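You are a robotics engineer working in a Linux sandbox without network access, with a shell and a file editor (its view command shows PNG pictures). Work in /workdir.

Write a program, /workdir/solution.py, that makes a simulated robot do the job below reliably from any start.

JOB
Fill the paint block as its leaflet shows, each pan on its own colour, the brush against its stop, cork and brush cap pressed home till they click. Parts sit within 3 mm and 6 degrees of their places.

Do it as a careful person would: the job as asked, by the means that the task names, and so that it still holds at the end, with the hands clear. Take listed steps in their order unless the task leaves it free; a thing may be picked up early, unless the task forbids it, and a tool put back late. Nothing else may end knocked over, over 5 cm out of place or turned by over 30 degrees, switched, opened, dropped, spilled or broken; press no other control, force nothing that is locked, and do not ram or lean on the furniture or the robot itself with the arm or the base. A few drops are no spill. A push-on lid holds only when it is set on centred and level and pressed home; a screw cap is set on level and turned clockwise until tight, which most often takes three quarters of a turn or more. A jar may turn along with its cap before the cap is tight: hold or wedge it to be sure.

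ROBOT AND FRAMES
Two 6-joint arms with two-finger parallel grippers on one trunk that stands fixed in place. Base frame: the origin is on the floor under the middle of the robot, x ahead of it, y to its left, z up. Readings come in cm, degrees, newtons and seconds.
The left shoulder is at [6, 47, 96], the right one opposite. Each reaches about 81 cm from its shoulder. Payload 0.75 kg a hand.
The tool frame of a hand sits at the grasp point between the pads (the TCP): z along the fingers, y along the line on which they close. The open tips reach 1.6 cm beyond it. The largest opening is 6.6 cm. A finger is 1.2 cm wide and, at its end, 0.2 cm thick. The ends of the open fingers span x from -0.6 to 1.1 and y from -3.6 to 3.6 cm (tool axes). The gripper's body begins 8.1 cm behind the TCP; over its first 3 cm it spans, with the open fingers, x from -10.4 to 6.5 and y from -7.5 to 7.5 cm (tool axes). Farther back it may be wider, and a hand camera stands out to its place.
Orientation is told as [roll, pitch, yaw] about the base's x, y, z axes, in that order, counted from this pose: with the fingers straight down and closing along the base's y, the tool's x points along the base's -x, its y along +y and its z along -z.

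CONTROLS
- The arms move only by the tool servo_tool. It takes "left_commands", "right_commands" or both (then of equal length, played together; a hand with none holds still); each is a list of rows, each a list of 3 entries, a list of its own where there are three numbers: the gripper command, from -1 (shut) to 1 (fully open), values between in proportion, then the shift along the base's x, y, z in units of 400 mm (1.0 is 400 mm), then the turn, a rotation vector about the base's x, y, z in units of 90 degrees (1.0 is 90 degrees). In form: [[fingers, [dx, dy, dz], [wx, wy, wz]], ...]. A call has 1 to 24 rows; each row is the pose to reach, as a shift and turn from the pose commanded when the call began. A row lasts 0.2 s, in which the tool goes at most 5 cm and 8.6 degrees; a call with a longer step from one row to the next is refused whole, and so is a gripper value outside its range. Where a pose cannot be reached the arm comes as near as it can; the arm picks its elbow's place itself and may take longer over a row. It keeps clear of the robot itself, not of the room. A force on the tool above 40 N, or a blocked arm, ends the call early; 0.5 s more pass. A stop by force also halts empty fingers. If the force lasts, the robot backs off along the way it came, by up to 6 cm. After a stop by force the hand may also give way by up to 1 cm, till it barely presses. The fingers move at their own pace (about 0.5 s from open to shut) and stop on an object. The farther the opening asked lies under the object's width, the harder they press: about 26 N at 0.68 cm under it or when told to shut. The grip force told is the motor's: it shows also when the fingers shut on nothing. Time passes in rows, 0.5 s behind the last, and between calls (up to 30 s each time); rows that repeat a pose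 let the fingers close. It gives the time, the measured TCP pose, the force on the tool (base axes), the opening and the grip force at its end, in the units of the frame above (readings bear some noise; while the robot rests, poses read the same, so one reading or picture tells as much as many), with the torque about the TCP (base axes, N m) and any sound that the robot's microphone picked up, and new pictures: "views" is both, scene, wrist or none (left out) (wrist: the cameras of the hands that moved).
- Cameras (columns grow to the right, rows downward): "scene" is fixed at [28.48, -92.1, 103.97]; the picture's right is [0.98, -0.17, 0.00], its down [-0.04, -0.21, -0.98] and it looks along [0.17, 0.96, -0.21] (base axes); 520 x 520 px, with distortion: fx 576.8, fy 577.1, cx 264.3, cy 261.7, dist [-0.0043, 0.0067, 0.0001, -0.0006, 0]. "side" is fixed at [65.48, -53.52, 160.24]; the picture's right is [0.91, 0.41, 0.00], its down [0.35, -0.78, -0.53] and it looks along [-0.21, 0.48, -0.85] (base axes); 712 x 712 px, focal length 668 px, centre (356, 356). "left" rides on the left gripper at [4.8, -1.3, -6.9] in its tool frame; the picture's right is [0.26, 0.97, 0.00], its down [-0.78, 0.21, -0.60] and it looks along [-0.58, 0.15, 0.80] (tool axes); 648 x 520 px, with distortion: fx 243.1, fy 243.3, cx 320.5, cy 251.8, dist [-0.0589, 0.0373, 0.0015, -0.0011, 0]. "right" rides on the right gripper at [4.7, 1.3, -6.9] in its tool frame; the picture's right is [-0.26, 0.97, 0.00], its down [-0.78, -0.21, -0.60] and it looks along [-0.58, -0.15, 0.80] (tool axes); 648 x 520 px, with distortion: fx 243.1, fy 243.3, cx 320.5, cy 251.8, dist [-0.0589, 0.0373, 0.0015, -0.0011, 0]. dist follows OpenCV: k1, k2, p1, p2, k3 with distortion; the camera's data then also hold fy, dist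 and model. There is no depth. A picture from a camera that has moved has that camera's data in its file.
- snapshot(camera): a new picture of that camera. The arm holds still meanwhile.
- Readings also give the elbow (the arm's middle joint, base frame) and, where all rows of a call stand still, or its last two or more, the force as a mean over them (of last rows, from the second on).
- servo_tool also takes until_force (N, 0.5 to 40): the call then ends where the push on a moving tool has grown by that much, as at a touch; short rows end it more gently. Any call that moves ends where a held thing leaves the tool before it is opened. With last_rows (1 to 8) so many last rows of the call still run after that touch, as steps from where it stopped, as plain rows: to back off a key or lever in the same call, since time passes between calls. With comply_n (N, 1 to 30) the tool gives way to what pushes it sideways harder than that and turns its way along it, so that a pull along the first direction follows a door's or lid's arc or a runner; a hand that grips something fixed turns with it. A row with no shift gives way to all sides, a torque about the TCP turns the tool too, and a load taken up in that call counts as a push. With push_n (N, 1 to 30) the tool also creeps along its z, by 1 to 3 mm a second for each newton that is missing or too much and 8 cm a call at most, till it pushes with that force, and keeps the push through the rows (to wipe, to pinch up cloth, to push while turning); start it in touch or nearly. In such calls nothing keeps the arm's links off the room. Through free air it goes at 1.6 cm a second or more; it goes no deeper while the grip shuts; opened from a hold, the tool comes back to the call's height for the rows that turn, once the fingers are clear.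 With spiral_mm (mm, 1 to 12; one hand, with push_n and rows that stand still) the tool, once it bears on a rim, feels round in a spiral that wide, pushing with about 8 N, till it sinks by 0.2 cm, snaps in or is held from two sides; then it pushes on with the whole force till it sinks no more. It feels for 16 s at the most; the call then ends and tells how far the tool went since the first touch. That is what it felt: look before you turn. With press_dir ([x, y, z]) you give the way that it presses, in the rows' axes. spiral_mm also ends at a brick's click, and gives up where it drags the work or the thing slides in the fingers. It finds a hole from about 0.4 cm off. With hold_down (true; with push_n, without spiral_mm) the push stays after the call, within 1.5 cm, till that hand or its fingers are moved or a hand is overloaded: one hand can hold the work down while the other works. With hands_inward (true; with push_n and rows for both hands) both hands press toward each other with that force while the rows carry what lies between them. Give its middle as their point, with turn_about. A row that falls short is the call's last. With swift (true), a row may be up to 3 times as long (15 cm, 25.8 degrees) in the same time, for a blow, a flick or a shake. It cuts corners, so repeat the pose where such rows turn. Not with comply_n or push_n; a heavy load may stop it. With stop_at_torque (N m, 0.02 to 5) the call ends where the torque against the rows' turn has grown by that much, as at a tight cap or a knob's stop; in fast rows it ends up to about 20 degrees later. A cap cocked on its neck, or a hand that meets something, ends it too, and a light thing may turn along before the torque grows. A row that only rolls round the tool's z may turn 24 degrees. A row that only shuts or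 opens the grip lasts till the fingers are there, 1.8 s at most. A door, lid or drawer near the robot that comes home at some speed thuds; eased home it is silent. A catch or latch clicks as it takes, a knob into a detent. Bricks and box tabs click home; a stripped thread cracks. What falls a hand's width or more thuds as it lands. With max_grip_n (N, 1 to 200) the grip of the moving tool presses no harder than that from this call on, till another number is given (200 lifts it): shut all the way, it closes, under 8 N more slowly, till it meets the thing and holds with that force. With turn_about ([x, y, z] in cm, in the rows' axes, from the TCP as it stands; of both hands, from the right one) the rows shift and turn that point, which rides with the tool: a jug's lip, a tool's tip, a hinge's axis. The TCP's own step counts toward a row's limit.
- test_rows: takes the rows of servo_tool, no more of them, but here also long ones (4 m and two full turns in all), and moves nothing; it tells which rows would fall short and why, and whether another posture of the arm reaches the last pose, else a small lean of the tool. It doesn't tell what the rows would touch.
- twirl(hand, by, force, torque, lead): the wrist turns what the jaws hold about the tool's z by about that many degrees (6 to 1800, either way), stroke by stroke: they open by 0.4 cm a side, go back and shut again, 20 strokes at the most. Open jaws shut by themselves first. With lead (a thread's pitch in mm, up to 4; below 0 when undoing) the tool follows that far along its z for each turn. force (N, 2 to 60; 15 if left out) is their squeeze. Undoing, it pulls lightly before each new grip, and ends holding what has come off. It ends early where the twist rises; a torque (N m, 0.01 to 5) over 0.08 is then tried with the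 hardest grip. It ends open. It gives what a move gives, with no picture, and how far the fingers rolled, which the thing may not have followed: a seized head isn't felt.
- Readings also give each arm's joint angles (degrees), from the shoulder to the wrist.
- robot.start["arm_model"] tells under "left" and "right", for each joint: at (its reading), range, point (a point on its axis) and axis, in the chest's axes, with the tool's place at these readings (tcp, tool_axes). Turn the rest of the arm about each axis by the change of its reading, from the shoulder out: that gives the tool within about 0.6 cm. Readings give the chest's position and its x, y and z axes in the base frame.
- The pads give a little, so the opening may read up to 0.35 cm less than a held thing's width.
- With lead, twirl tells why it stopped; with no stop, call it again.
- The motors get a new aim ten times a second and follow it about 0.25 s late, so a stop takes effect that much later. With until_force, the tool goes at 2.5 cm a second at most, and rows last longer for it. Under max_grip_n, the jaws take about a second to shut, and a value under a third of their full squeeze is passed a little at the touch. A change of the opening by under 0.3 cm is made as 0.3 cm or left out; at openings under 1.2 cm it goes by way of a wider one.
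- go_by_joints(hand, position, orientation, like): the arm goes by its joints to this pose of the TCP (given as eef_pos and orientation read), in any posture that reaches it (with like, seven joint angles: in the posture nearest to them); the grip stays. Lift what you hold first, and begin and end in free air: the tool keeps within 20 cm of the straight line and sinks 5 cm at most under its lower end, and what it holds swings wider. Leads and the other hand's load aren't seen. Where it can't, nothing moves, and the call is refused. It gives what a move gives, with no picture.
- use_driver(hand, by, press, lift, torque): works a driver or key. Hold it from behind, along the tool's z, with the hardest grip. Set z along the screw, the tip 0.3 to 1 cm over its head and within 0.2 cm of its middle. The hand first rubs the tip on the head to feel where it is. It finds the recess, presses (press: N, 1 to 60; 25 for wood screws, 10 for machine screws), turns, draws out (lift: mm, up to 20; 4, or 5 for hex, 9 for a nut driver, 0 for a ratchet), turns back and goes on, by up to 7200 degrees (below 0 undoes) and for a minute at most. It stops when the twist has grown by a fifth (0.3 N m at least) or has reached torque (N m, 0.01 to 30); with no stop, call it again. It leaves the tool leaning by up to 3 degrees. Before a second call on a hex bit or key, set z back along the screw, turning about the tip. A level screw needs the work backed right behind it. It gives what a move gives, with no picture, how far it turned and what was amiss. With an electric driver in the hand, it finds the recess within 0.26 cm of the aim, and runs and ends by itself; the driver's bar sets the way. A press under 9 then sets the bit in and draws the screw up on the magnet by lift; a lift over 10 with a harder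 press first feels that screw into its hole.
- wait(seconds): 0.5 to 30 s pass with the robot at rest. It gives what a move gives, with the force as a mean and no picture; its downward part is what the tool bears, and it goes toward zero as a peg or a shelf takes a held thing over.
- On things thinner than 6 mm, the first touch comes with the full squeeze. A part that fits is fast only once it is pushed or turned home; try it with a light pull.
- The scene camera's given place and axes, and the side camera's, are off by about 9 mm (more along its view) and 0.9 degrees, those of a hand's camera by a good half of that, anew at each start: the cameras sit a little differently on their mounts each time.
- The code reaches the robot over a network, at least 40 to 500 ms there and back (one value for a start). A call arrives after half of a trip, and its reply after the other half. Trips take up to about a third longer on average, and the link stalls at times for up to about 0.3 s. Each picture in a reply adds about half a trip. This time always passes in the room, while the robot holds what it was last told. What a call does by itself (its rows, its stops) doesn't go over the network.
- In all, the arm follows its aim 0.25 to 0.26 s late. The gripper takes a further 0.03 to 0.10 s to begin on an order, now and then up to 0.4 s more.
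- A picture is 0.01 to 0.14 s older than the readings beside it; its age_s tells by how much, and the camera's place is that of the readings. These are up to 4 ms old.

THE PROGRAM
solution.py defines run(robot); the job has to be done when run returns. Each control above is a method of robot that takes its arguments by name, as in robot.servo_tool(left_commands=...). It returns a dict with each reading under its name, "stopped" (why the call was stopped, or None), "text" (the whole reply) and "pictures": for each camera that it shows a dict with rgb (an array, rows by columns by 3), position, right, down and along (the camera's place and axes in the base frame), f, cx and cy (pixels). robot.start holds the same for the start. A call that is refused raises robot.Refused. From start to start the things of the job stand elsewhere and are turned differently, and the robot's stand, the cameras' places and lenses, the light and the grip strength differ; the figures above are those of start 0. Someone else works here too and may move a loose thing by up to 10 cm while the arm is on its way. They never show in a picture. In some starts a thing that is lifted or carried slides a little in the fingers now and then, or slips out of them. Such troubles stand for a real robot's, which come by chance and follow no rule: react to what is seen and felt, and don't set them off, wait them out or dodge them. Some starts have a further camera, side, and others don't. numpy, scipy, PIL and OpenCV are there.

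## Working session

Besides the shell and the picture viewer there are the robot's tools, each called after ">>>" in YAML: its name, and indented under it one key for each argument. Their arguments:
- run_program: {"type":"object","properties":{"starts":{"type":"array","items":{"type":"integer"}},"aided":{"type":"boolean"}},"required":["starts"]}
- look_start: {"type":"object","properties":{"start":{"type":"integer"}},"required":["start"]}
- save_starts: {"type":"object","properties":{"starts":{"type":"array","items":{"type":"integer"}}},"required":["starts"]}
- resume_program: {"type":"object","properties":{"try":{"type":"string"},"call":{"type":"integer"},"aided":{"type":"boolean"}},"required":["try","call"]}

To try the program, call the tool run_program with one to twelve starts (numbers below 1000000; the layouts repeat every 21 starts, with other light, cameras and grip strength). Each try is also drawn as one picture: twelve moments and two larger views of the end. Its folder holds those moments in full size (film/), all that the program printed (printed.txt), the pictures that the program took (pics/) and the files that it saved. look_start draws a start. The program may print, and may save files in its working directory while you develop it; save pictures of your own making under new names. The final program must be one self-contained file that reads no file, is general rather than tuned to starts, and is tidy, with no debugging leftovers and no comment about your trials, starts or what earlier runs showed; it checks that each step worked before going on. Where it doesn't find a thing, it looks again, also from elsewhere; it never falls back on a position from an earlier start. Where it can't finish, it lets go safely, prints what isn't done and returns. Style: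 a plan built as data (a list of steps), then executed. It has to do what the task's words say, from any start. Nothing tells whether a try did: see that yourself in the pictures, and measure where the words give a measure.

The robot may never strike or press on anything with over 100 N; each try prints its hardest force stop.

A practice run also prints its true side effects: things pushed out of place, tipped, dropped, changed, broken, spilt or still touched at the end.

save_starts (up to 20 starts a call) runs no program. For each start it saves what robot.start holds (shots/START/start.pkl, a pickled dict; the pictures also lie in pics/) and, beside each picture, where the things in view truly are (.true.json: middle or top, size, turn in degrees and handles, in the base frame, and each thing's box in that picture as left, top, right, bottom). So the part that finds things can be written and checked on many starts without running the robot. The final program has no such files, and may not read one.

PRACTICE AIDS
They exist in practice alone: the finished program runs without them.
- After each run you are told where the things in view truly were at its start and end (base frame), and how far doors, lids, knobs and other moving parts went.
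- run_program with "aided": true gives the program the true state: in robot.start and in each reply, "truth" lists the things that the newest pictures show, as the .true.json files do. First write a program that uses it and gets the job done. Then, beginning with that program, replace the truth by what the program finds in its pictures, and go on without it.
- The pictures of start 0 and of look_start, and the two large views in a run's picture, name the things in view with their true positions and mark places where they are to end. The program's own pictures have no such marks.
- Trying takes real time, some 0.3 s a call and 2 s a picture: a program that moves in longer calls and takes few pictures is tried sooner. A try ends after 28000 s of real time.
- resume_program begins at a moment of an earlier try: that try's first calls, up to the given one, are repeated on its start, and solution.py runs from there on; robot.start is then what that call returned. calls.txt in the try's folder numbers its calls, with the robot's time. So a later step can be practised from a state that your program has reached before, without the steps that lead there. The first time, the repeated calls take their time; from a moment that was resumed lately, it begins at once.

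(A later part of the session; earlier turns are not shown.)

```bash
cd /workdir && cat src/i_hands.py
```

```text
# ---------------------------------------------------------------- picking up and putting down

GRIP_HEIGHTS = dict({name: 0.95 for name in PAINT}, dish=1.0, pot=1.1, cork=1.35)   # of the tips over a part's foot
# Where along a rod it is held, the hand's bearing, and its best lean in degrees.
ROD_GRIPS = {"brush": (-0.6, np.pi, 15), CAPPED: (-0.6, np.pi, 15), "cap": (1.45, 0.0, 0)}
STEEPEST = 33                                           # the tool's greatest lean at a well, degrees
LANDINGS = {0: 0, 12: 4, 25: 12, 90: 70}                # the cost of letting go of a fallen part at each tilt
TIPPING_ROOM = 2.3                                      # the reach that it takes to tip a part into its well
WIDE, NARROW = 1.6, 1.0                                 # the fingers' play round a part that lies free, or hemmed in
ACROSS = tool_at((0, 0, 0), 0, 0)                       # a hold across a part


def span(name, hold=ACROSS):
    """How far a part keeps the fingers apart in a hold: by its diameter or, if held by its ends, by its length."""
    radius, length = SIZES[name]
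    return length if name in RODS and abs(hold[0, 1]) > 0.7 else 2 * radius


def spans(arm, name, hold=ACROSS):
    """Whether the shut fingers stand as far apart as they do on this part."""
    return abs(arm.reading("grip_width") + 0.13 - span(name, hold)) < 0.35


def open_for(name, hold=ACROSS, play=WIDE):
    return min(span(name, hold) + play, OPEN)


def holds_for(name, steepest):
    """Ways to hold a part, the best first: a cost and the tool's pose in the part's frame."""
    if name in RODS:
        x, bearing, best = ROD_GRIPS[name]
        return [(abs(lean - best), tool_at((x, 0, -0.38), bearing, np.radians(lean)))
                for lean in sorted(range(-15, steepest, 5), key=lambda lean: abs(lean - best))]
    # At the end of the arm's reach, the fingertips may stay short of the part's middle.
    return [(lean + 50 * short, tool_at((-short * SIZES[name][0], 0, GRIP_HEIGHTS[name]), 0, np.radians(lean)))
            for short in (0, 0.2, 0.42) for lean in range(45 if short else 9, steepest + 1, 3)]


def tight_holds(name):
    """Sets of holds for a rod that is hemmed in, with costs: across it anywhere, and the cap by its ends."""
    places = np.arange(-1.5, 1.6, 0.25) if name == "cap" else np.arange(-5.5, 3.6, 0.5)
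    across, by_ends = [(x, 0, -0.35) for x in places], list(product([0], (-0.4, 0, 0.4), (-0.25, 0.2)))
    for tips, bearings in [(across, (0, 180)), (by_ends, (90, -90))][:1 + (name == "cap")]:
        ways = list(product(tips, np.radians(bearings), np.radians(range(-45, 46, 15))))
        costs = [2 * np.hypot(x, y) + 20 * (z > 0) for (x, y, z), _, _ in ways]
        yield np.array([tool_at(*way) for way in ways]), np.array(costs)


def middle(name, pose):
    return carry(pose, UP * (0 if name in RODS else SIZES[name][1] / 2))


def squared(name, pose, yaw):
    """The level pose with this yaw and the same middle."""
    return flat(*(middle(name, pose) - middle(name, np.eye(4))), yaw)


def slipped(name, held):
    """Poses in the tool's frame to which a held part may have slid or swung, each with how unlikely it is."""
    depth = 0 if name in RODS else SIZES[name][1] - carry(inv(held), TIP)[2]
    for swung in range(-60, 61, 10) if name in RODS else (-20, 0, 20):
        pivot = frame(turn(LEFT * np.radians(swung)), TIP) @ frame(origin=-TIP)
        for ahead in (-0.7, 0, 0.7):
            for down in np.arange(0, max(depth, 0) + 0.3, 0.6):
                slid = shifted(held, ahead * AHEAD - down * held[:3, 2])
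                yield 0.002 * abs(swung) + 0.05 * abs(ahead) + 0.02 * down, pivot @ slid


def slant(tools):
    """A cost for each of the tool's poses that grows with its lean, and with one finger's standing lower."""
    leans = np.degrees(np.arccos(np.clip(-tools[:, 2, 2], -1, 1)))
    return np.where(leans < 54, leans ** 2 / 200 + 150 * tools[:, 2, 1] ** 2, np.inf)


def way_to(arm, name, pose, hold, relief, reserve=0.0):
    """Of the poses that come to the same for a part, the one that suits the arm best with this hold, and its cost."""
    if name in RODS:
        angles = np.arange(-15, 16, 5)
        poses = [squared(name, pose, heading(pose[:3, 0])) @ frame(turn(AHEAD * a)) for a in np.radians(angles)]
    else:
        angles = np.arange(-90, 91, 10)
        poses = [squared(name, pose, arm.bearing(pose[:3, 3]) + a) for a in np.radians(angles)]
    costs = abs(angles) * (2.0 if name in RODS else 0.15)
    cost, best = cheapest(arm, np.array(poses) @ hold, costs, relief, open_for(name, hold), reserve)
    return cost, None if best is None else poses[best]


class Hands(Scene):
    """Takes parts up, carries them and sets them down."""

    def takers(self, name):
        return [self.right] if name in RODS else self.arms

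    def berth(self, name):
        """A part's home, the relief that the hand has to clear there, and the reach that it needs to spare."""
        if name in RODS:
            return self.home(name), self.relief("block", *RODS), 0.0
        return self.home(name), self.relief(name, *["pot"] * (name == "cork")), TIPPING_ROOM

    def grasps(self, arm, name, berth, steepest, reserve):
        """The best grasp that also serves at the berth: cost, arm, the part's pose and the hold on it."""
        relief, best = self.relief(name), (np.inf, arm, None, None)
        for cost, hold in holds_for(name, steepest):
            if cost < best[0]:
                there = way_to(arm, name, berth[0], hold, *berth[1:])[0]
                if there < np.inf:
                    here, pose = way_to(arm, name, self.loose[name], hold, relief, reserve)
                    best = min(best, (cost + there + here, arm, pose, hold), key=lambda grasp: grasp[0])
        return best

    def fetch(self, name):
        """Takes a part in a hold that can also put it home; one that lies badly for that is first set aside."""
        if any(arm.part for arm in self.arms):
            raise Trouble("a hand is not free")
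        for _ in range(10):
            self.find_lost()
            if name == "cap" and self.by_block(name, self.loose[name][:3, 3]):
                self.free_rod(name)
                continue
            if name == "cap" and not self.mouth_known:
                self.find_mouth()
                continue
            berth = self.berth(name)
            cost, arm, pose, hold = min((self.grasps(arm, name, berth, STEEPEST, 0.2) for arm in self.takers(name)),
                                        key=lambda grasp: grasp[0] + 3 * grasp[1].parked)
            if cost == np.inf:
                self.set_aside(name, self.block)
            elif self.pick(arm, name, pose, hold):
                return arm
        raise Trouble(f"the {name} can't be taken in a way that serves")

    def find_lost(self):
        """Finds the lost parts, and stands up those that have fallen over."""
        for _ in range(6):
            toppled = self.search()
            if toppled is None:
                return
            self.turn_up(*toppled)
        raise Trouble("a fallen part doesn't come upright")

    def turnings(self, arm, name, pose):
        """Ways to take a fallen part across its middle and set it down better: cost, arm, hold and both poses."""
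        relief, opening = self.relief(), open_for(name)
        starts = np.array([pose @ flat(0, 0, 0, spin) for spin in np.radians(range(0, 360, 15))])
        spots = [spot[:3, 3] for _, spot in self.free_spots(arm, name, arm.chain.shoulder, self.block)]
        ways = list(product(spots, range(0, 360, 30), LANDINGS, (1, -1)))
        ends = np.array([resting(name, spot, arm.bearing(spot) + np.radians(side), sign * np.radians(tipped))
                         for spot, side, tipped, sign in ways])
        # If it has to lie on its side once more, its top had best point toward the arm.
        costs = np.array([LANDINGS[tipped] + 25 * (tipped == 90) * sign * np.cos(np.radians(side))
                          for _, side, tipped, sign in ways])
        for lean in np.radians(range(-180, 180, 5)) if ways else ():
            hold = tool_at(UP * (1.5 if name == "cork" else SIZES[name][1] / 2), 0, lean) @ flat(0, 0, 0.3)
            here, start = cheapest(arm, starts @ hold, slant(starts @ hold), relief, opening)
            if here < np.inf:
                there, end = cheapest(arm, ends @ hold, costs + slant(ends @ hold), relief, opening, 0.5)
                if there < np.inf:
                    yield here + there, arm, hold, starts[start], ends[end]

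    def turn_up(self, name, pose):
        """Brings a fallen part upright, or as much nearer to that as one hold allows."""
        self.lost[name] = pose
        options = [option for arm in self.arms for option in self.turnings(arm, name, pose)]
        if not options:
            self.bench.clutter &= norm(MAP - self.floor_under(middle(name, pose)), axis=-1) > 5
            raise Trouble(f"the fallen {name} is out of reach")
        _, arm, hold, start, end = min(options, key=lambda option: option[0])
        arm.width = open_for(name)
        self.travel(arm, shifted(start @ hold, UP * (SIZES[name][0] + 2.5)))
        arm.descend(start @ hold, SIZES[name][0])
        arm.grip(0)
        if not spans(arm, name):
            raise Trouble(f"the fallen {name} is not between the fingers")
        hold = inv(start) @ arm.pose
        arm.lift(6)
        self.travel(arm, shifted(end @ hold, UP * 6))
        arm.move(shifted(end @ hold, UP * 1.0), 0.8)
        arm.move(shifted(end @ hold, UP * -0.15), 0.3, free=False)
        self.lost[name] = end
        arm.grip(open_for(name))
        arm.lift(SIZES[name][1] + 1)

    def find_mouth(self):
        """Looks at an end of the cap from the front; the mouth is the dark one."""
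        arm, pose = self.right, self.loose["cap"]
        ways = [(end, side, lean) for end in (0, 180) for side in (-30, -15, 0, 15, 30) for lean in (25, 35)]
        tools = np.array([tool_at(pose[:3, 3], heading(pose[:3, 0]) + np.radians(end + side), np.radians(lean))
                          @ frame(origin=(1.0, 0, -4.5)) for end, side, lean in ways])
        best = cheapest(arm, tools, abs(np.array(ways) - (0, 0, 35)) @ (0, 1, 1), self.relief() + 1, OPEN)[1]
        if best is None:
            return self.set_aside("cap", self.block)
        arm.width = OPEN
        self.travel(arm, tools[best], look=True)
        view = self.look(arm)
        self.sight(view, "cap")
        now = self.loose.get("cap")
        if now is not None and norm(gap(pose, now)[:3]) < 1.5 and abs(now[:3, 0] @ pose[:3, 0]) > 0.95:
            if (view.pose[:3, 3] - now[:3, 3]) @ now[:3, 0] > 0:
                now = now @ flat(0, 0, 0, np.pi)
            self.loose["cap"] = now if shows_mouth(view, now) else now @ flat(0, 0, 0, np.pi)
            self.mouth_known = True

    def free_spots(self, arm, name, near, block, keep_out=np.False_):
        """Poses on the cloth, with costs, for a part on its way to a block that will stand at `block`, if any."""
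        radius = SIZES[name][1] / 2 + 0.3 if name in RODS else SIZES[name][0]
        room = room_in(self.bench.cloth & (self.relief(name) == 0) & ~keep_out) - radius
        costs = (0.5 * arm.lean_for(MAP) + 12 * np.maximum(2.6 - room, 0) + 0.3 * norm(MAP - near, axis=-1)
                 + np.where(room < 1.3, np.inf, 0))
        if block is not None:
            home = (block @ HOMES[name])[:3, 3]
            costs += np.min([np.maximum(each.lean_for(MAP) - 12, 0) + 3 * max(each.lean_for(home) - 18, 0)
                             for each in self.takers(name)], axis=0)
        for _ in range(6):
            if costs.min() < np.inf:
                point = MAP[np.unravel_index(costs.argmin(), costs.shape)] + UP * (0.65 if name in RODS else 0)
                yield costs.min(), flat(*point, arm.bearing(point) + (np.pi if name in BRUSHES else 0))
                costs[norm(MAP - point, axis=-1) < 4] = np.inf

    def set_aside(self, name, block, keep_out=np.False_):
        """Moves a part to a free spot that is easy to reach."""
        options, point = [], self.loose[name][:3, 3]
        for arm in self.arms:
            near = norm(point - arm.chain.shoulder) < SPAN - WRIST[2] + TIP[2]
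            for cost, spot in self.free_spots(arm, name, point, block, keep_out) if near else ():
                grasp = self.grasps(arm, name, (spot, self.relief(name), 0.5), 54, -0.8)
                if grasp[0] < np.inf:
                    options.append((cost + grasp[0], *grasp[1:], spot))
                    break
        if options:
            _, arm, pose, hold, spot = min(options, key=lambda option: option[0])
            if self.pick(arm, name, pose, hold):
                self.put_down(arm, [spot])
        elif name in RODS:
            self.free_rod(name)
        else:
            self.stuck.add(name)
            arm = self.nearest_arm(point)
            arm.width = OPEN
            self.view_from(arm, point, 4, 45)
            self.sight(self.look(arm), name)
            raise Trouble(f"the {name} seems to be out of reach")

    def free_rod(self, name):
        """Takes a rod wherever the fingers can get at it, and lays it in the open."""
        pose, relief, options = self.loose[name], self.relief(name), []
        if name in self.stuck:
            relief = -grown(-relief, CELL)
        for arm, (holds, costs) in product(self.arms, tight_holds(name)):
            tools, opening = pose @ holds, open_for(name, holds[0], NARROW)
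            cost, best = cheapest(arm, tools, costs + slant(tools), relief, opening, -0.8)
            if best is not None:
                options.append((cost + 25 * (arm not in self.takers(name)), arm, holds[best]))
        if not options:
            self.stuck.add(name)
            raise Trouble(f"the fingers can't get at the {name}")
        _, arm, hold = min(options, key=lambda option: option[0])
        if self.pick(arm, name, pose, hold, NARROW):
            self.empty(arm)

    def sight(self, view, name):
        """Fits a loose part anew in a close picture; one that is not there counts as lost."""
        if name in self.loose:
            pose = self.loose[name]
            raised = self.by_block(name, pose[:3, 3])
            fit = self.fit_on_block(view, name, pose) if raised else fit_lying(view, name, pose, 1.2)
            self.loose[name] = fit.world
            if fit.merit < 0.3 and fit.share * fit.shown * colour_merit(view, name, fit.world) < 0.75:
                self.loose[name] = pose
                self.lose(name)
        if self.lost:
            self.recognise([view])

    def pick(self, arm, name, pose, hold, play=WIDE):
        """Takes a part that lies at about this pose. Tells False if a last look shows that it lies elsewhere."""
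        height = 1.8 if name in RODS else SIZES[name][1]
        arm.width = open_for(name, hold, play)
        self.travel(arm, shifted(pose @ hold, UP * (height + 1.5)), look=True)
        before = self.loose[name]
        self.sight(self.look(arm), name)
        if self.lost:
            return False
        now = self.loose[name]
        shift = middle(name, now) - middle(name, before)
        yaw = wrap(heading(now[:3, 0]) - heading(before[:3, 0])) if name in RODS else 0.0
        if norm(shift) > 1.2 or abs(yaw) > 0.2:
            return False
        pose = nudged(pose, np.r_[shift, 0, 0, yaw])
        arm.descend(pose @ hold, height - 0.6)
        self.clasp(arm, name, pose)
        return True

    def clasp(self, arm, name, pose):
        """Shuts the fingers on a part that lies between them."""
        arm.grip(0)
        if not spans(arm, name, inv(pose) @ arm.pose):
            raise Trouble(f"the {name} is not between the fingers")
        arm.part, arm.held = name, inv(arm.pose) @ pose
        arm.held[1, 3] = 0
        arm.hold = inv(arm.held)
        del self.loose[name]

    def release(self, arm, play):
        """Opens the fingers by so much."""
        name, arm.part = arm.part, None
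        self.loose[name] = arm.pose @ arm.held
        arm.grip(open_for(name, arm.hold, play))

    def feel(self, view):
        """Fits the held part anew, since it may slide or swing in the fingers. Tells whether it still sits well."""
        arm, name = view.arm, view.arm.part
        if not spans(arm, name, arm.hold):
            raise Trouble(f"the {name} has slipped")
        turns, axes = np.array([1.5, 8, 1.5]), view.tool[:3, :3]
        if name in RODS:
            turns, axes = np.array([0.01, 0.7 if name == "cap" else 2, 1.5]), None
        for slips, freedom in (([(0, arm.held)], turns), (slipped(name, arm.held), turns * (4, 2, 1))):
            fits = [(fit_part(view, name, view.tool @ held, [0.4, 0.06, 0.16], freedom, [0.4, 0, 0.4], axes), doubt)
                    for doubt, held in slips]
            fit, doubt = max(fits, key=lambda pair: pair[0].share - pair[1])
            if fit.share - doubt > (0.72 if name == "cap" else 0.5 if name in RODS else 0.58):
                arm.held = inv(view.tool) @ fit.world
                slip = gap(inv(arm.hold), arm.held)
                return norm(slip[:3]) < 0.9 and norm(slip[3:]) < np.radians(9)
        return False

    def let_go(self, arm):
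        """Opens the fingers, lifts them and takes a picture of the part."""
        name = arm.part
        if name in RODS:
            press({arm: np.zeros(3)})
        self.release(arm, 0.9 if name in BRUSHES else 1.3)
        arm.lift(3.5 if name in RODS else SIZES[name][1] + 1, look=True)

    def put_down(self, arm, spots):
        """Sets the held part down on the first of these spots that the hand can get to. A rod may hang aslant."""
        def hold():
            return arm.hold if name in RODS else inv(arm.held)

        name, relief = arm.part, self.relief()
        turns = [flat(0, 0, 0, yaw) for yaw in np.radians((0, 45, -45, 90, -90, 135, -135, 180))]
        poses = (way_to(arm, name, spot @ turned, hold(), relief, -0.4)[1] for spot in spots for turned in turns)
        pose = next((pose for pose in poses if pose is not None), None)
        if pose is None:
            raise Trouble(f"there is no room to put the {name} down")
        self.travel(arm, shifted(pose @ hold(), UP * (1.2 + DROOP.get(name, 0))), look=True)
        felt = self.feel(self.look(arm))
        lowest = carry(pose @ hold() @ arm.held, body_points(name))[:, 2].min()
        goal = arm.within_reach(shifted(pose @ hold(), UP * (TABLE - 0.1 - lowest)))
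        arm.move(goal, 0.3, free=False)
        if felt and gap(goal, arm.pose)[2] > 0.75:
            self.bench.cloth &= norm(MAP - pose[:3, 3], axis=-1) > 5
            raise Trouble(f"something lies where the {name} was to be put down")
        self.let_go(arm)
        self.sight(self.look(arm), name)

    def empty(self, arm):
        """Sets down what the hand holds on a free spot near it, one that is handy to the block if it can."""
        if arm.part:
            self.put_down(arm, (spot for block in (self.block, None)
                                for _, spot in self.free_spots(arm, arm.part, arm.pose[:3, 3], block)))

    def recover(self):
        """After a trouble: frees and lifts the hands, makes sure of the block, and sets down what is still held."""
        busy = [arm for arm in self.arms if not arm.parked]
        for arm in busy:
            if arm.part and not spans(arm, arm.part, arm.hold):
                self.lost[arm.part], arm.part = arm.pose @ arm.held, None
            if not arm.part and arm.width == 0 and arm.reading("grip_width") > 0.5:
                arm.grip(arm.reading("grip_width") + 1.3)
            arm.lift(2.5)
        if self.loose or self.lost or self.seated:
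            arm = max(self.arms, key=lambda arm: (arm.part is not None, arm in busy, arm is self.right))
            self.find_block(arm)
            self.empty(arm)
```

```bash
cd /workdir && cat src/fb_fallen.py src/b_kit.py src/l_run.py && cat x_capdrop.py dev_log.py y1.py y10.py kv.py
```

```text
# ---------------------------------------------------------------- finding parts that have fallen

def resting(name, point, yaw, tipped):
    """A round part's pose with its middle over a point of the floor that it touches, its top tipped toward `yaw`."""
    radius, height = SIZES[name]
    rise = radius * abs(np.sin(tipped)) + height / 2 * abs(np.cos(tipped))
    return flat(*(point + rise * UP), yaw) @ frame(turn(LEFT * tipped)) @ frame(origin=-UP * height / 2)


def skin(name):
    """Points all over a round part, their normals, and which of them have its second colour."""
    radius, height = SIZES[name]
    half = [(0.3, 0, -90), (0.7, 0, -90), (1, 0, 0), (1, 0.18, 0), (1, 0.37, 0)]
    plug = 0.82 if name == "cork" else 1.0
    profile = [(plug * r, z, slope) for r, z, slope in half] + [(r, 1 - z, -slope) for r, z, slope in half]
    r, z, slope = np.repeat(profile, 18, axis=0).T[..., None]
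    out, slope = np.tile(ring(18), (len(profile), 1)), np.radians(slope)
    second = (z < 0.5) | (r + z == 2) if name in PAINT else slope > 0
    return r * radius * out + z * height * UP, np.cos(slope) * out + np.sin(slope) * UP, second[:, 0]


def outer_colours(name):
    return [name] + ["white"] * (name in PAINT)


def likeness(view, name):
    """How much each pixel looks like each of a part's colours. The shiny pot is told by tint; its inside is dark."""
    if name == "pot":
        teal = np.clip((hue(view.smooth) - hue(view.cloth)) @ (-0.6, 1.0) / 0.06 - 0.7, 0, 1)
        dark = np.clip((0.62 - view.smooth.sum(-1) / view.cloth.sum()) / 0.25, 0, 1)
        return np.dstack([teal * (1 - dark), teal * dark])
    return np.dstack([np.exp(-colour_gap(view.smooth, colour, view.cloth, 0.55) ** 2 / 4) * (1 - view.bare)
                      for colour in outer_colours(name)])


def shape_merits(view, like, name, poses):
    """For each pose of a round part, how well its colours show on it and within its outline, but not around it."""
    def mean(values, pixels, weights=1.0):
        return np.average(values, 1, weights * (view.clear(pixels) + 0.1))

    (points, normals, second), poses, rays = skin(name), inv(view.pose) @ poses, ring(32)[:, :2]
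    points, normals = [each @ poses[:, :3, :3].transpose(0, 2, 1) for each in (points, normals)]
    points += poses[:, None, :3, 3]
    pixels = view.project(points)
    centre = pixels.mean(1, keepdims=True)
    support = ((pixels - centre) @ rays.T).max(1, keepdims=True)
    reach = (support / np.maximum(rays @ rays.T, 1e-3)).min(-1, keepdims=True) * rays
    within, around = [mean(np.atleast_3d(sample(like, loop)).sum(-1).clip(0, 1), loop)
                      for loop in (centre + 0.87 * reach, centre + 1.15 * reach)]
    shown, frontal = np.atleast_3d(sample(like, pixels)), np.maximum(-(normals * unit(points)).sum(-1), 0)
    return (mean(np.where(second, shown[..., -1], shown[..., 0]), pixels, frontal ** 2) + within) / 2 - around


def fit_resting(views, name, point):
    """The merit and the pose of a round part that stands, lies or is upside down near this point of a floor."""
    ways = [(0, 0), (0, np.pi)] + [(yaw, np.pi / 2) for yaw in np.radians(range(0, 360, 10))]
    poses = np.array([resting(name, point, *way) for way in ways])
    likes = [(view, likeness(view, name)) for view in views if shows(view, name, poses[0])]
    if not likes:
        return 0.0, poses[0]
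    for step in (1.3, 0.7, 0.4, 0.2, 0.1):
        tried = np.array([swept(pose, np.eye(3)[:, :2], [step] * 2, [step] * 2) for pose in poses])
        merits = np.mean([shape_merits(*each, name, tried.reshape(-1, 4, 4)) for each in likes], axis=0)
        merits = merits.reshape(len(poses), -1) + 0.06 * (poses[:, 2, 2:3] > 0.9)
        poses = tried[range(len(poses)), merits.argmax(1)]
    return merits.max(), poses[merits.max(1).argmax()]


def fallen(views, name, point):
    """The pose of a round part near this point of a floor, if it clearly doesn't stand upright; else None."""
    merit, pose = fit_resting(views, name, point)
    return pose if merit > 0.58 and tilt(pose) > 1 else None


def cap_at_rest(pose, floor):
    """The pose in which a cap with this middle and heading rests on a relief."""
    yaw, spots, pitches = heading(pose[:3, 0]), np.linspace(-1.7, 1.7, 19), np.radians(range(-45, 46, 3))
    under = floor[cells(pose[:3, 3] + np.outer(np.cos(pitches), spots)[..., None] * along(yaw))]
    heights = (under + np.outer(np.sin(pitches), spots)).max(1) + 0.1 * abs(pitches)
    level = flat(*pose[:2, 3], TABLE + SIZES["cap"][0] + heights.min(), yaw)
    return level @ frame(turn(LEFT * pitches[heights.argmin()]))


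def fit_perched(view, pose, floor):
    """The cap fitted as it rests on a relief, with a merit from 0 to 1."""
    for sweep in (0.6, 0.2):
        fit = fit_part(view, "cap", cap_at_rest(pose, floor), [1, 1, 0.1], [0.01, 3, 6], [sweep, sweep, 0])
        pose = fit.world
    fit.merit = fit.share * colour_merit(view, "cap", pose) - 0.3 * abs(gap(pose, cap_at_rest(pose, floor))[2])
    return fit
# ---------------------------------------------------------------- the kit, as its leaflet shows it

TABLE = 74.0
BLOCK_HALF = np.array([10.0, 8.2])
BLOCK_HEIGHT = 1.6
WELL_DEPTH = 0.7
DISH_FLOOR = 1.2                                        # over the table, when the dish is in its well

# Colours as they look where the table's cloth looks like CLOTH.
CLOTH = np.array([160.0, 183.0, 200.0])
WOOD = np.array([250.0, 205.0, 140.0])
WHITE = np.array([280.0, 277.0, 270.0])
PAINT = {"red": (232, 83, 77), "orange": (280, 175, 105), "yellow": (280, 250, 105),
         "blue": (103, 135, 215), "purple": (146, 98, 185), "pink": (280, 197, 216),
         "black": (90, 87, 86), "brown": (159, 115, 88), "green": (114, 177, 103)}
COLOURS = dict(PAINT, cloth=CLOTH, dish=(240, 236, 226), pot=(65, 125, 116), cork=(238, 187, 112),
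               brush=(146, 146, 90), ferrule=(225, 222, 220), bristles=(180, 110, 72), cap=(245, 210, 105),
               white=WHITE)
DARKEST = {"cloth": 0.5, "dish": 0.6, "pot": 0.25, "brush": 0.6, "ferrule": 0.55, "bristles": 0.55, "cap": 0.4,
           "white": 0.6}
BRIGHTEST = {"cap": 1.7}
LENIENCE = {"ferrule": 0.5, "bristles": 0.7, "cap": 0.6}

# Round parts stand on a foot (radius, height); rods lie on their side (radius, length).
CAPPED = "capped brush"
SIZES = {**{name: (1.4, 1.6) for name in PAINT}, "dish": (2.4, 1.8), "pot": (2.0, 4.2), "cork": (2.0, 2.2),
         "brush": (0.65, 12.6), "cap": (0.65, 4.2), CAPPED: (0.65, 13.8)}
PARTS = [name for name in SIZES if name != CAPPED]
BRUSHES, RODS = ("brush", CAPPED), ("brush", CAPPED, "cap")

# The height of a rod's axis over the table, and its doubt: the brush may lie on its rest or beside it.
LYING = {"brush": (1.15, 0.3), CAPPED: (0.65, 0.04), "cap": (0.65, 0.04)}

BRUSH_TIP, CAP_MOUTH = 6.3 * AHEAD, -2.1 * AHEAD

# Wells in the block's frame, whose origin is the middle of its top: x, y, radius.
WELLS = {name: (1.6 - 4.4 * (i % 3), 5.6 - 4.4 * (i // 3), 1.45) for i, name in enumerate(PAINT)}
WELLS.update(dish=(6.6, -1.6, 2.45), pot=(6.6, 5.0, 2.05))

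# The brush's bed along the block's edge: its stop and its two pairs of pegs.
BED = -6.7
FITTINGS = [box_corners((-7.2, BED - 0.8, 0), (-6.6, BED + 0.8, 1.0))] + [
    box_corners((x - 0.3, BED - 1.1, 0), (x + 0.3, BED + 1.1, 0.62)) for x in (-4.8, 4.8)]

# Where each part belongs. The brush's x points to its tip, the cap's to its closed end.
HOMES = {name: flat(x, y, -WELL_DEPTH) for name, (x, y, _) in WELLS.items()}
HOMES.update({"cork": shifted(HOMES["pot"], UP * 3.24), "cap": flat(4.5, BED, 0.65),
              **{name: flat(-0.3, BED, 0.65) for name in BRUSHES}})
# ---------------------------------------------------------------- the plan

PLAN = [("look over the table", Job.look_over),
        ("draw the block near", Job.draw_block_near),
        *[(f"seat the {name} pan", Job.seat, name) for name in PAINT],
        ("seat the dish", Job.seat, "dish"),
        ("seat the pot", Job.seat, "pot"),
        ("cork the pot", Job.cork),
        ("lay the brush against its stop", Job.lay, "brush"),
        ("lead the cap over the bristles", Job.thread),
        ("press the cap home", Job.press_cap),
        ("see that the capped brush lies against its stop", Job.lay, CAPPED),
        ("check the filled block", Job.check)]
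ATTEMPTS = 6


def attempt(title, action, *arguments):
    """Runs an action and tells whether it went through; whatever stopped it is printed."""
    try:
        action(*arguments)
        return True
    except Exception as trouble:
        print(f"{title}: {trouble}")
        return False


def run(robot):
    """Works through the plan; after a trouble it makes safe and takes the plan from the top again."""
    job, troubles, step = Job(robot), [0] * len(PLAN), 0
    while step < len(PLAN):
        title, action, *arguments = PLAN[step]
        if attempt(title, action, job, *arguments):
            step += 1
            continue
        attempt("make safe", job.recover)
        troubles[step] += 1
        if troubles[step] == ATTEMPTS:
            break
        if troubles[step] == ATTEMPTS // 2:
            attempt("look over the table again", job.look_again)
        step = 0
    attempt("withdraw", job.withdraw)
    if step < len(PLAN):
        print(f"not done: {PLAN[step][0]}; not in place: {', '.join(job.undone()) or 'nothing'}")
    else:
        print("the paint block is filled")
# stress test: the cap is let go over and beside the filled block
PLAN[:]=[p for p in PLAN if not p[0].startswith(('seat the','cork')) or p[0].split()[2] in('dish','black','blue','brown')]
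_done=set();_r=[]
def _truth(arm,name='brass brush cap'):
    t=arm.reply.get('truth') or []
    t=t if isinstance(t,list) else t.get('things',t)
    return [x for x in t if isinstance(x,dict) and x.get('name')==name] if isinstance(t,list) else t
def _drop(job,k):
    if k in _done:return
    if not _r:_r.append(np.random.default_rng(int(abs(job.left.robot.start['left_eef_pos'][0]*1000))+DROP_SEED))
    r=_r[0];arm=job.fetch('cap');x,y,yaw=r.uniform(3,12),r.uniform(-6.5,1),r.uniform(-.45,.45)
    job.travel(arm,job.block@flat(x,y,3.3,yaw)@inv(arm.held));_done.add(k)
    log('DROPPED cap',k,round(x,1),round(y,1),round(np.degrees(yaw)));print('drop',k)
    arm.grip(2.0);arm.grip(0);raise Trouble('let go')
_i=[p[0] for p in PLAN].index('lead the cap over the bristles')
PLAN[_i:_i]=[(f'drop {k}',_drop,k) for k in range(5)]
DROP_SEED=1
def _tell(r,s,*a):
    arm=a[0].arm if hasattr(a[0],'arm') else a[0][-1].arm
    if _done and 'cap' in s.loose:
        P=s.loose['cap'];log('   CAP',P[:3,3],'yaw',round(np.degrees(heading(P[:3,0]))),'pitch',round(np.degrees(-np.arcsin(P[2,0]))),'in block',carry(inv(s.block),P[:3,3]),'TRUE',_truth(arm))
    elif _done:log('   CAP lost TRUE',_truth(arm))
_wrap(Scene,'recognise',_tell);_wrap(Hands,'sight',_tell)
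_wrap(Hands,'free_rod',lambda r,s,n:log('   free_rod',r))
_k0=_keep
def _keep(tag,view,**kw):
    if tag=='seated' and sys._getframe(3).f_code.co_name!='sight':return
    _k0(tag,view,truth=_truth(view.arm),block=attempt.job.block,**kw)
# development wrapper: logs and saves data
import pickle,time,sys
np.set_printoptions(precision=2,suppress=True,linewidth=200)
def dg(x): return np.r_[x[:3],np.degrees(x[3:])]
LOGF=open('dev.txt','w');KEEP=[];NC=[0]
def log(*a): print(f'[{NC[0]}]',*a,file=LOGF,flush=True)
def _wrap(owner,name,after):
    f=getattr(owner,name) if not isinstance(owner,dict) else owner[name]
    def g(*a,**k):
        r=f(*a,**k);after(r,*a,**k);return r
    if isinstance(owner,dict):owner[name]=g
    else:setattr(owner,name,g)
G=globals()
def _note(r,arm,reply,aim):
    if getattr(_note,'last',None) is not reply:NC[0]+=1
    _note.last=reply
    ls=[l for l in reply['text'].split('\n') if not l.startswith(('t:','left_','right_','chest','right joints','left joints','truth')) and l.strip()]
    ls=[l for l in ls if not l.startswith('stops so far')]
    if ls or reply['stopped']:log('   note',ls,reply['stopped'])
_wrap(Arm,'note',_note)
def _keep(tag,view,**kw):
    KEEP.append(dict(tag=tag,n=NC[0],pic=dict(rgb=view.rgb.astype(np.uint8),f=view.focal[0],fy=view.focal[1],cx=view.centre[0],cy=view.centre[1],dist=view.dist,right=view.pose[:3,0],down=view.pose[:3,1],along=view.pose[:3,2],position=view.pose[:3,3]),hidden=np.packbits(view.hidden),cloth=getattr(view,'cloth',None),tool=view.tool,**kw))
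_wrap(G,'fit_seated',lambda r,v,n,p:(log('   seated?',n,f'{r.share:.2f} {r.merit:.2f}',dg(gap(p,r.world))),_keep('seated',v,name=n,pose=p,fit=r.world)))
_wrap(G,'fit_block',lambda r,v,b,*a,**k:log('   block',v.arm.side,f'{r.share:.2f}/{r.loose_share:.2f}',r.sought,dg(gap(b,v.pose@r.pose))) if a else None)
def _mouth(r,view,pose):
    face=colour_at(view,carry(pose,0.25*ring(8)[:,[2,0,1]]-2.1*AHEAD));side=colour_at(view,carry(pose,strip(-1.5,1.5)))
    log('   mouth',r,face,side,pose[:3,3],np.degrees(heading(pose[:3,0])));_keep('mouth',view,pose=pose,result=r)
_wrap(G,'shows_mouth',_mouth)
_fp=fit_part
def fit_part(view,name,pose,*a,**k):
    r=_fp(view,name,pose,*a,**k);c=sys._getframe(1).f_code.co_name
    if c in('feel','face_bristles','cap_on_bristles'):
        d=gap(pose,r.world);log('  ',c,name,f'{r.share:.2f}',dg(np.r_[pose[:3,:3].T@d[:3],pose[:3,:3].T@d[3:]]))
        if r.share<.7 or name in RODS:_keep(c,view,name=name,pose=pose,fit=r.world)
    return r
_fl=fit_lying
def fit_lying(view,name,pose,sweep):
    r=_fl(view,name,pose,sweep)
    if sys._getframe(1).f_code.co_name=='sight':
        log('   sight',name,f'{r.share:.2f} {r.merit:.2f}',r.world[:3,3],dg(gap(pose,r.world)))
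        if r.merit<.45:_keep('sight',view,name=name,pose=pose,fit=r.world)
    return r
_pk=Hands.pick
def _pick(s,arm,name,pose,hold,*a):
    log('pick',name,arm.side,'at',pose[:3,3],'lean',round(np.degrees(tilt(hold@frame(FINGERS_DOWN)))),'swerve',round(np.degrees(wrap(heading(pose[:3,0])-arm.bearing(pose[:3,3])))))
    r=_pk(s,arm,name,pose,hold,*a);a and log("   tight hold",carry(hold,TIP),"span",span(name,hold));log('   picked',r,arm.reading('grip_width'),dg(gap(inv(hold),arm.held)) if r else '');return r
Hands.pick=_pick
_wrap(Hands,'put_down',lambda r,s,arm,spot:log('   put down'))
_wrap(Scene,'lose',lambda r,s,n:log('   LOST',n))
_wrap(Scene,'recognise',lambda r,s,v:(log('   recognise; still lost',list(s.lost)),[_keep('search',x,lost=list(s.lost)) for x in v]))
_wrap(Scene,'find_block',lambda r,s,a:log('   FOUND BLOCK',s.survey.place))
_wrap(Dragging,'best_route',lambda r,s:log('route',(r[0]*[1,1,57.3]).round(1).tolist(),r[1]))
_wrap(Dragging,'best_stroke',lambda r,s,g:log('stroke',r[0].side,r[1][:3,3],'lean',round(np.degrees(tilt(r[1]@frame(FINGERS_DOWN)))),r[2].round(1),r[3]*[1,1,57.3]))
_gd=Job.guide
def _guide(s,arm,seat,moves,*a,**k):
    out=[]
    for m in moves:
        _gd(s,arm,seat,[m],*a,**k);out.append(f"{(inv(seat)@arm.pose@arm.held)[:3,3]} F{np.round(arm.reading('contact_force')).astype(int)}")
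    log('   guide swerve',round(np.degrees(wrap(heading(seat[:3,0])-arm.bearing(seat[:3,3])))),' | '.join(out))
Job.guide=_guide
_wrap(G,'press',lambda r,f,*a:log('   press',[(a.side,v.round(0),carry(a.pose,TIP),a.reading('contact_force')) for a,v in f.items()]))
_wrap(Survey,'update',lambda r,s,v,f,*a:log('   update refused',s.place*[1,1,57.3]) if not r else None)
_wrap(Job,'face_bristles',lambda r,s,arm,home:log('   faced tip',r,'mouth',carry(inv(home)@arm.pose@arm.held,CAP_MOUTH)))
_wrap(Job,'cap_on_bristles',lambda r,s,arm:log('   cap on bristles: way',r[1]))
_wrap(Job,'inspect',lambda r,s,arm,n:log('   inspect',n,dg(gap(np.eye(4),r))))
MOVES=[]
_fo=Arm.follow
def _follow(arm,path,*a,**k):
    rec=dict(n=NC[0],side=arm.side,by=[sys._getframe(i).f_code.co_name for i in(1,2,3)],q0=arm.joints,aim0=arm.aim,sag=arm.drift.copy(),path=np.array(path),part=arm.part)
    _fo(arm,path,*a,**k);rec.update(q=arm.joints,aim=arm.aim,F=arm.reading('contact_force'),t=arm.reply['t']);MOVES.append(rec)
Arm.follow=_follow
_at=attempt
def attempt(title,action,*a):
    log('==',title,'t',round(time.process_time()))
    def act(*a):
        if a:attempt.job=a[0]
        try:action(*a)
        except Exception as e:
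            import traceback;log('TROUBLE',e,[f.name for f in traceback.extract_tb(e.__traceback__)]);isinstance(e,Trouble) or (log(traceback.format_exc()),print('BUG',repr(e)));raise
    r=_at(title,act,*a)
    if title=='look over the table' and r:
        j=a[0];log('block',j.survey.place*[1,1,57.3],'front',j.bench.front,{n:p[:2,3].round(1).tolist() for n,p in j.loose.items()},list(j.lost))
        pickle.dump((j.survey.place,j.loose,j.bench.__dict__,[x.errors for x in j.arms],j.left.robot.start),open('state.pkl','wb'))
    return r
_run=run
def run(robot):
    try:_run(robot)
    finally:
        j=attempt.job;log('end block',j.survey.place*[1,1,57.3] if j.survey else None);pickle.dump(KEEP,open('keep.pkl','wb'));pickle.dump(MOVES,open('moves.pkl','wb'))
_fr=fit_resting
def fit_resting(views,name,point):
    r=_fr(views,name,point)
    if r[0]>.35 or sys._getframe(1).f_code.co_name=='fallen':log('   resting',sys._getframe(2).f_code.co_name,len(views),name,f'{r[0]:.2f}',middle(name,r[1]),'tilt',round(np.degrees(tilt(r[1]))),'top',round(np.degrees(heading(r[1][:3,2]))))
    if sys._getframe(2).f_code.co_name=='find_fallen' and len(views)==2 and hasattr(views[0],'block'):[_keep('resting',v,name=name,rest=r[1],merit=r[0]) for v in views]
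    return r
_tu=Hands.turn_up
def _turn_up(s,name,pose):
    log('turn_up',name);_tu(s,name,pose);log('   turned',name,middle(name,s.lost[name]),'tilt',round(np.degrees(tilt(s.lost[name]))),'top',round(np.degrees(heading(s.lost[name][:3,2]))))
Hands.turn_up=_turn_up
# offline: the cap's search on the kept pictures of a capdrop run
from smap import *
from kv import kview,keeps,crop
run=sys.argv[1];tot=[]
for i in map(int,sys.argv[2:]):
    K=keeps(run,i);j=load(run,i)
    groups={}
    for k in K:
        if k['tag']=='search':groups.setdefault(k['n'],[]).append(k)
    last=None
    for n,ks in groups.items():
        tr=[k['truth'][0] for k in ks if k['truth']]
        if tr:last=tr[0]
        j.survey.place=place_of(ks[0]['block']);j.seated={'dish','black','blue','brown','brush'}
        j.loose={};j.lost={'cap':None}
        vs=[kview(k) for k in ks]
        t=time.time();P=j.find_on_block(vs,'cap');F=find_parts(vs,['cap'],lambda n,p:True).get('cap')
        T=np.array(last['centre']) if last else np.zeros(3)
        def s(P):return '   --      ' if P is None else f'{norm(P[:3,3]-T):5.1f} {"BAD" if norm(P[:3,3]-T)>1 else "ok "}  '
        print(i,n,len(vs),'seen' if tr else '    ','true',carry(inv(j.block),T).round(1),last and (last['yaw'],last['tilt']),'block:',s(P),'cloth:',s(F),'' if P is None or norm(P[:3,3]-T)<1 else carry(inv(j.block),P[:3,3]).round(1),flush=True)
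from smap import *
from kv import kview,keeps,crop
run=sys.argv[1];ims=[]
for a in sys.argv[2:]:
    i,n,x,y,z=map(float,a.split(':'))
    ks=[k for k in keeps(run,int(i)) if k['tag']=='search' and k['n']==n];T=flat(x,y,z)
    vs=sorted([kview(k) for k in ks],key=lambda v:norm(v.pose[:3,3]-T[:3,3]))
    vs=[v for v in vs if shows(v,'cap',T)][:2]
    print(a,len(ks),len(vs))
    ims+=[crop(v,T,60,300) for v in vs]
mont(ims,5,'a.png')
from lib import *
def kview(k):
    v=View(k['pic']);v.hidden=np.unpackbits(k['hidden']).reshape(v.hidden.shape);v.cloth=k['cloth'];v.tool=k['tool']
    if v.cloth is not None:v.bare=(colour_gap(v.smooth,"cloth",v.cloth)<0.75).astype(np.uint8)
    return v
def keeps(run,i):return pickle.load(open(f'runs/{run}_start{i}/keep.pkl','rb'))
def crop(v,P,r,size=300,items=()):
    c=v.pixels(P[:3,3]);im=overlay(v,items,size/(2*r),(c[0]-r,c[1]-r,c[0]+r,c[1]+r));return im
```

```bash
cd /workdir && cat smap.py lib.py y4.py y2.py; ls runs | sed 's/_start.*//' | sort | uniq -c; ls shots | wc -l; cat src/c_vision.py | sed -n 1,140p
```

```text
from sv import *
import sys
def load(run,i):
    place,loose,bd,err,start=pickle.load(open(f'runs/{run}_start{i}/state.pkl','rb'))
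    j=Job(Fake(start));j.survey=Survey(j.arms,place);j.loose=dict(loose);j.bench=Bench.__new__(Bench);j.bench.__dict__.update(bd)
    for a,e in zip(j.arms,err):a.errors=e
    return j
def draw(j,f='a.png'):
    r=j.relief();im=np.dstack([np.clip(r*60,0,255)]*3).astype(np.uint8);im[j.bench.clutter&(j.bench.leaflet==0)]=(0,0,200);im[(r==0)&j.bench.cloth]=(120,60,0)
    cv2.imwrite(f,cv2.resize(im[::-1,::-1],None,fx=2,fy=2,interpolation=0))
if __name__=='__main__':draw(load(sys.argv[1],int(sys.argv[2])))
import glob,pickle,json,time,sys
for _f in sorted(glob.glob('/workdir/src/*.py')):
    exec(compile(open(_f).read(),_f,'exec'))
from mont import mont
np.set_printoptions(precision=2,suppress=True,linewidth=200)
def dg(x): return np.r_[x[:3],np.degrees(x[3:])]
def truth_of(i): return {t['name']:t for f in glob.glob(f'/workdir/shots/{i}/pics/*.true.json') for t in json.load(open(f))['things']}
def overlay(view,items,scale=1,crop=None):
    im=np.clip(view.rgb,0,255).astype(np.uint8)[:,:,::-1]
    x0,y0,x1,y1=crop or (0,0,im.shape[1],im.shape[0])
    x0=max(0,int(x0));y0=max(0,int(y0))
    im=cv2.resize(im[y0:int(y1),x0:int(x1)],None,fx=scale,fy=scale,interpolation=cv2.INTER_CUBIC)
    for pose,table,col in items:
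        px=view.project(carry(pose,table[:,:3]))
        for u in px[view.clear(px)]: cv2.circle(im,tuple(np.round((u-[x0,y0]+.5)*scale-.5).astype(int)),1,col,-1)
    return im
from smap import *
from kv import kview,keeps,crop
src=open('src_v4/f_finding.py').read();i=src.index('def spot_part');j=src.index('def fit_part')
exec(src[i:j].replace('def spot_part','def spot_old'))
from collections import Counter
C=Counter()
for d in sorted(glob.glob('runs/0[23][0-9]_start*/keep.pkl'))[int(sys.argv[1])::2]:
    if d[5:8] not in('024','025','026','029','031'):continue
    K=[k for k in pickle.load(open(d,'rb')) if k['cloth'] is not None and k['tag'] in('search','seated','mouth')]
    for k in K[::max(1,len(K)//10)]:
        v=kview(k)
        R=[[f for f in (fit_lying(v,'cap',p,.7) for p in s(v,'cap',TABLE+.65)) if f.merit>.5] for s in(spot_old,spot_part)]
        for a,b,t in((0,1,'old only'),(1,0,'new only')):
            for f in R[a]:
                if any(norm(gap(f.world,g.world)[:3])<1 for g in R[b]):C['both']+=.5
                else:C[t]+=1;print(d,k['n'],t,f.world[:3,3],round(f.merit,2),flush=True)
print(C)
from smap import *
from kv import kview,keeps,crop
run=sys.argv[1];ims=[]
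for a in sys.argv[2:]:
    i,n=map(int,a.split(':'))
    K=keeps(run,i);j=load(run,i);ks=[k for k in K if k['tag']=='search' and k['n']==n]
    T=np.array([k['truth'][0] for k in ks if k['truth']][0]['centre'])
    j.survey.place=place_of(ks[0]['block']);j.seated={'dish','black','blue','brown','brush'};j.loose={};j.lost={'cap':None}
    for k in ks:
        v=kview(k);it=[]
        if not shows(v,'cap',flat(*T)):continue
        for h in PERCHES['cap']:
            for p in spot_part(v,'cap',TABLE+h):
                if norm(p[:2,3]-T[:2])<3.5:
                    f=j.fit_on_block(v,'cap',p)
                    print(i,n,h,(p[:3,3]-T).round(1),round(np.degrees(heading(p[:3,0]))),'->',(f.world[:3,3]-T).round(1),round(np.degrees(heading(f.world[:3,0]))),round(np.degrees(np.arcsin(f.world[2,0]))),'share',round(f.share,2),round(f.loose_share,2),'merit',round(f.merit,2),'shown',round(f.shown,2),'col',round(colour_merit(v,'cap',f.world),2))
                    Q=inv(v.pose)@f.world;it.append((Q,part_outline('cap',inv(Q)[:3,3]),(0,0,255) if h<1 else (0,255,0)))
        print()
        ims.append(crop(v,flat(*T),45,400,it))
mont(ims,4,'a.png')
      1 003
      2 004
      1 005
      1 006
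      1 007
      1 008
      1 009
      1 010
      1 011
      1 012
      1 013
      1 014
     12 015
      4 016
     10 017
      8 018
      8 019
     10 020
      6 021
     12 022
     12 023
     12 024
     12 025
     12 026
      6 027
      6 028
     12 029
     12 030
     10 031
     10 032
     10 033
40
# ---------------------------------------------------------------- pictures and edge fitting

class View:
    """A picture with its lens, its camera's pose and a mask of what is hidden in it."""

    def __init__(self, data):
        self.rgb = np.asarray(data["rgb"], np.float32)
        self.smooth = cv2.GaussianBlur(self.rgb, (0, 0), 0.7)
        self.focal = np.array([data["f"], data.get("fy", data["f"])])
        self.centre = np.array([data["cx"], data["cy"]])
        self.dist = np.array(data.get("dist", np.zeros(5)), float)
        self.pose = frame(upright(np.array([data["right"], data["down"], data["along"]]).T), data["position"])
        self.hidden = np.zeros(self.rgb.shape[:2], np.uint8)
        self.keenness = 0.8                             # how many pixels an edge may lie off its true place

    def tints(self):
        """The same view with light and shade taken out."""
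        view = copy.copy(self)
        view.rgb, view.smooth = [1500 * (image + 5) / (image + 5).sum(-1, keepdims=True)
                                 for image in (self.rgb, self.smooth)]
        view.keenness = 1.3
        return view

    def project(self, points):
        """Pixels of points given in the camera's frame."""
        xy = np.clip(points[..., :2] / np.maximum(points[..., 2:], 0.3), -2.5, 2.5)
        x, y = xy[..., 0], xy[..., 1]
        k1, k2, p1, p2, k3 = self.dist
        r2 = x * x + y * y
        radial = 1 + r2 * (k1 + r2 * (k2 + r2 * k3))
        bent = np.stack([x * radial + 2 * p1 * x * y + p2 * (r2 + 2 * x * x),
                         y * radial + 2 * p2 * x * y + p1 * (r2 + 2 * y * y)], -1)
        return bent * self.focal + self.centre

    def pixels(self, world_points):
        return self.project(carry(inv(self.pose), world_points))

    def clear(self, pixels, mask=None):
        """Which pixels lie inside the picture and are not hidden."""
        height, width = self.hidden.shape
        u, v = np.rint(pixels[..., 0]).astype(int), np.rint(pixels[..., 1]).astype(int)
        inside = (u > 2) & (u < width - 3) & (v > 2) & (v < height - 3)
        hidden = self.hidden if mask is None else self.hidden | mask
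        return inside & (hidden[np.clip(v, 0, height - 1), np.clip(u, 0, width - 1)] == 0)

    def cover(self, hulls, margin=3):
        """A mask of the convex bodies whose corners are given in the camera's frame."""
        mask = np.zeros_like(self.hidden)
        for points in hulls:
            if (points[:, 2] > 0.5).any():
                outline = cv2.convexHull(np.rint(self.project(points)).astype(np.int32))
                cv2.fillConvexPoly(mask, outline, 1)
        return cv2.dilate(mask, np.ones((2 * margin + 1,) * 2, np.uint8))

    def from_above(self, low, high, height, step):
        """The plane at `height` as a map (rows along x, columns along y), and where it was seen."""
        x, y = np.meshgrid(np.arange(low[0], high[0], step), np.arange(low[1], high[1], step), indexing="ij")
        pixels = self.pixels(np.stack([x, y, np.full(x.shape, height)], -1))
        return sample(self.smooth, pixels), self.clear(pixels)


def sample(image, pixels):
    grid = pixels.astype(np.float32).reshape(len(pixels), -1, 2)
    values = cv2.remap(image, grid, None, cv2.INTER_LINEAR, borderMode=cv2.BORDER_REPLICATE)
    return values.reshape(pixels.shape[:-1] + image.shape[2:])


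# An edge table has one row for each point on a body's outline: the point, the outline's direction,
# a direction across it, and the way the colour changes going across (zeros where any change will do).

def edges(points, tangents, across, change):
    return np.hstack([np.broadcast_to(part, np.shape(points))
                      for part in (points, tangents, across, unit(change))])


def circle_edges(centre, radius, change, count=32, across=None):
    out = ring(count)
    return edges(centre + radius * out, np.cross(UP, out), out if across is None else across, change)


def line_edges(start, end, across, change, count):
    share = (np.arange(count)[:, None] + 0.5) / count
    start, end = np.asarray(start, float), np.asarray(end, float)
    return edges(start + (end - start) * share, unit(end - start), across, change)


def drawn(view, pose, table):
    """Where an edge table falls in the picture: pixels and normals."""
    points = carry(pose, table[:, :3])
    pixels = view.project(points)
    tangents = unit(view.project(points + 0.01 * table[:, 3:6] @ pose[:3, :3].T) - pixels)
    across = view.project(points + 0.01 * table[:, 6:9] @ pose[:3, :3].T) - pixels
    normals = np.c_[-tangents[:, 1], tangents[:, 0]]
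    return pixels, normals * np.where((normals * across).sum(1) < 0, -1, 1)[:, None]


def strength(slopes, change):
    """How well colour slopes (..., point, rgb) agree with the expected changes."""
    return np.where(change.any(1), (slopes * change).sum(-1), norm(slopes, axis=-1))


def find_edges(view, pixels, normals, change, reach):
    """The offset along each normal of the best edge within reach, and whether there is one."""
    offsets = np.arange(-reach - 1, reach + 1.01, 0.5)
    profile = sample(view.smooth, pixels + normals * offsets[:, None, None])
    slope = strength(profile[2:] - profile[:-2], change)
    middle = offsets[2:-2, None]
    peaks = (slope[1:-1] >= slope[:-2]) & (slope[1:-1] > slope[2:]) & (slope[1:-1] > 6)
    merit = peaks * np.minimum(slope[1:-1], 40) * np.exp(-(middle / reach) ** 2)
    best, each = merit.argmax(0), np.arange(len(pixels))
    before, peak, after = slope[best, each], slope[best + 1, each], slope[best + 2, each]
    between = 0.25 * (before - after) / np.minimum(before - 2 * peak + after, -1e-6)
    return middle[best, 0] + np.clip(between, -0.5, 0.5), peaks[best, each]


def best_of(view, poses, table, mask=None, blur=1.5):
    """The pose (camera's frame) among `poses` at which the picture shows the edges best."""
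    image = cv2.GaussianBlur(view.rgb, (0, 0), blur)
    normals = drawn(view, poses[len(poses) // 2], table)[1]
    pixels = view.project(table[:, :3] @ poses[:, :3, :3].transpose(0, 2, 1) + poses[:, None, :3, 3])
    slopes = sample(image, pixels + blur * normals) - sample(image, pixels - blur * normals)
    merit = np.clip(strength(slopes, table[:, 9:]), -15, 45) - 5
    return poses[(merit * view.clear(pixels, mask)).sum(1).argmax()]


class Fit:
    """A body's pose in a camera's frame, fitted to the edges of a picture.

    `outline` gives the edge table for an eye at a point of the body's frame. `spread` has a column
    for each way in which the body may lie off `expected`, as long as its usual amount.
    """

    def __init__(self, view, outline, expected, spread, reaches, start=None, mask=None):
        self.pose = expected if start is None else start
        self.covariance = spread @ spread.T
        self.sought, self.shown = 0, 0.0                # the outline's points in view, as a number and a share
        self.share = self.loose_share = 0.0             # the share of those with an edge right on them, or near
        amounts = np.linalg.lstsq(spread, gap(expected, self.pose), rcond=None)[0]
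        for reach in reaches:
            table = outline(inv(self.pose)[:3, 3])
```

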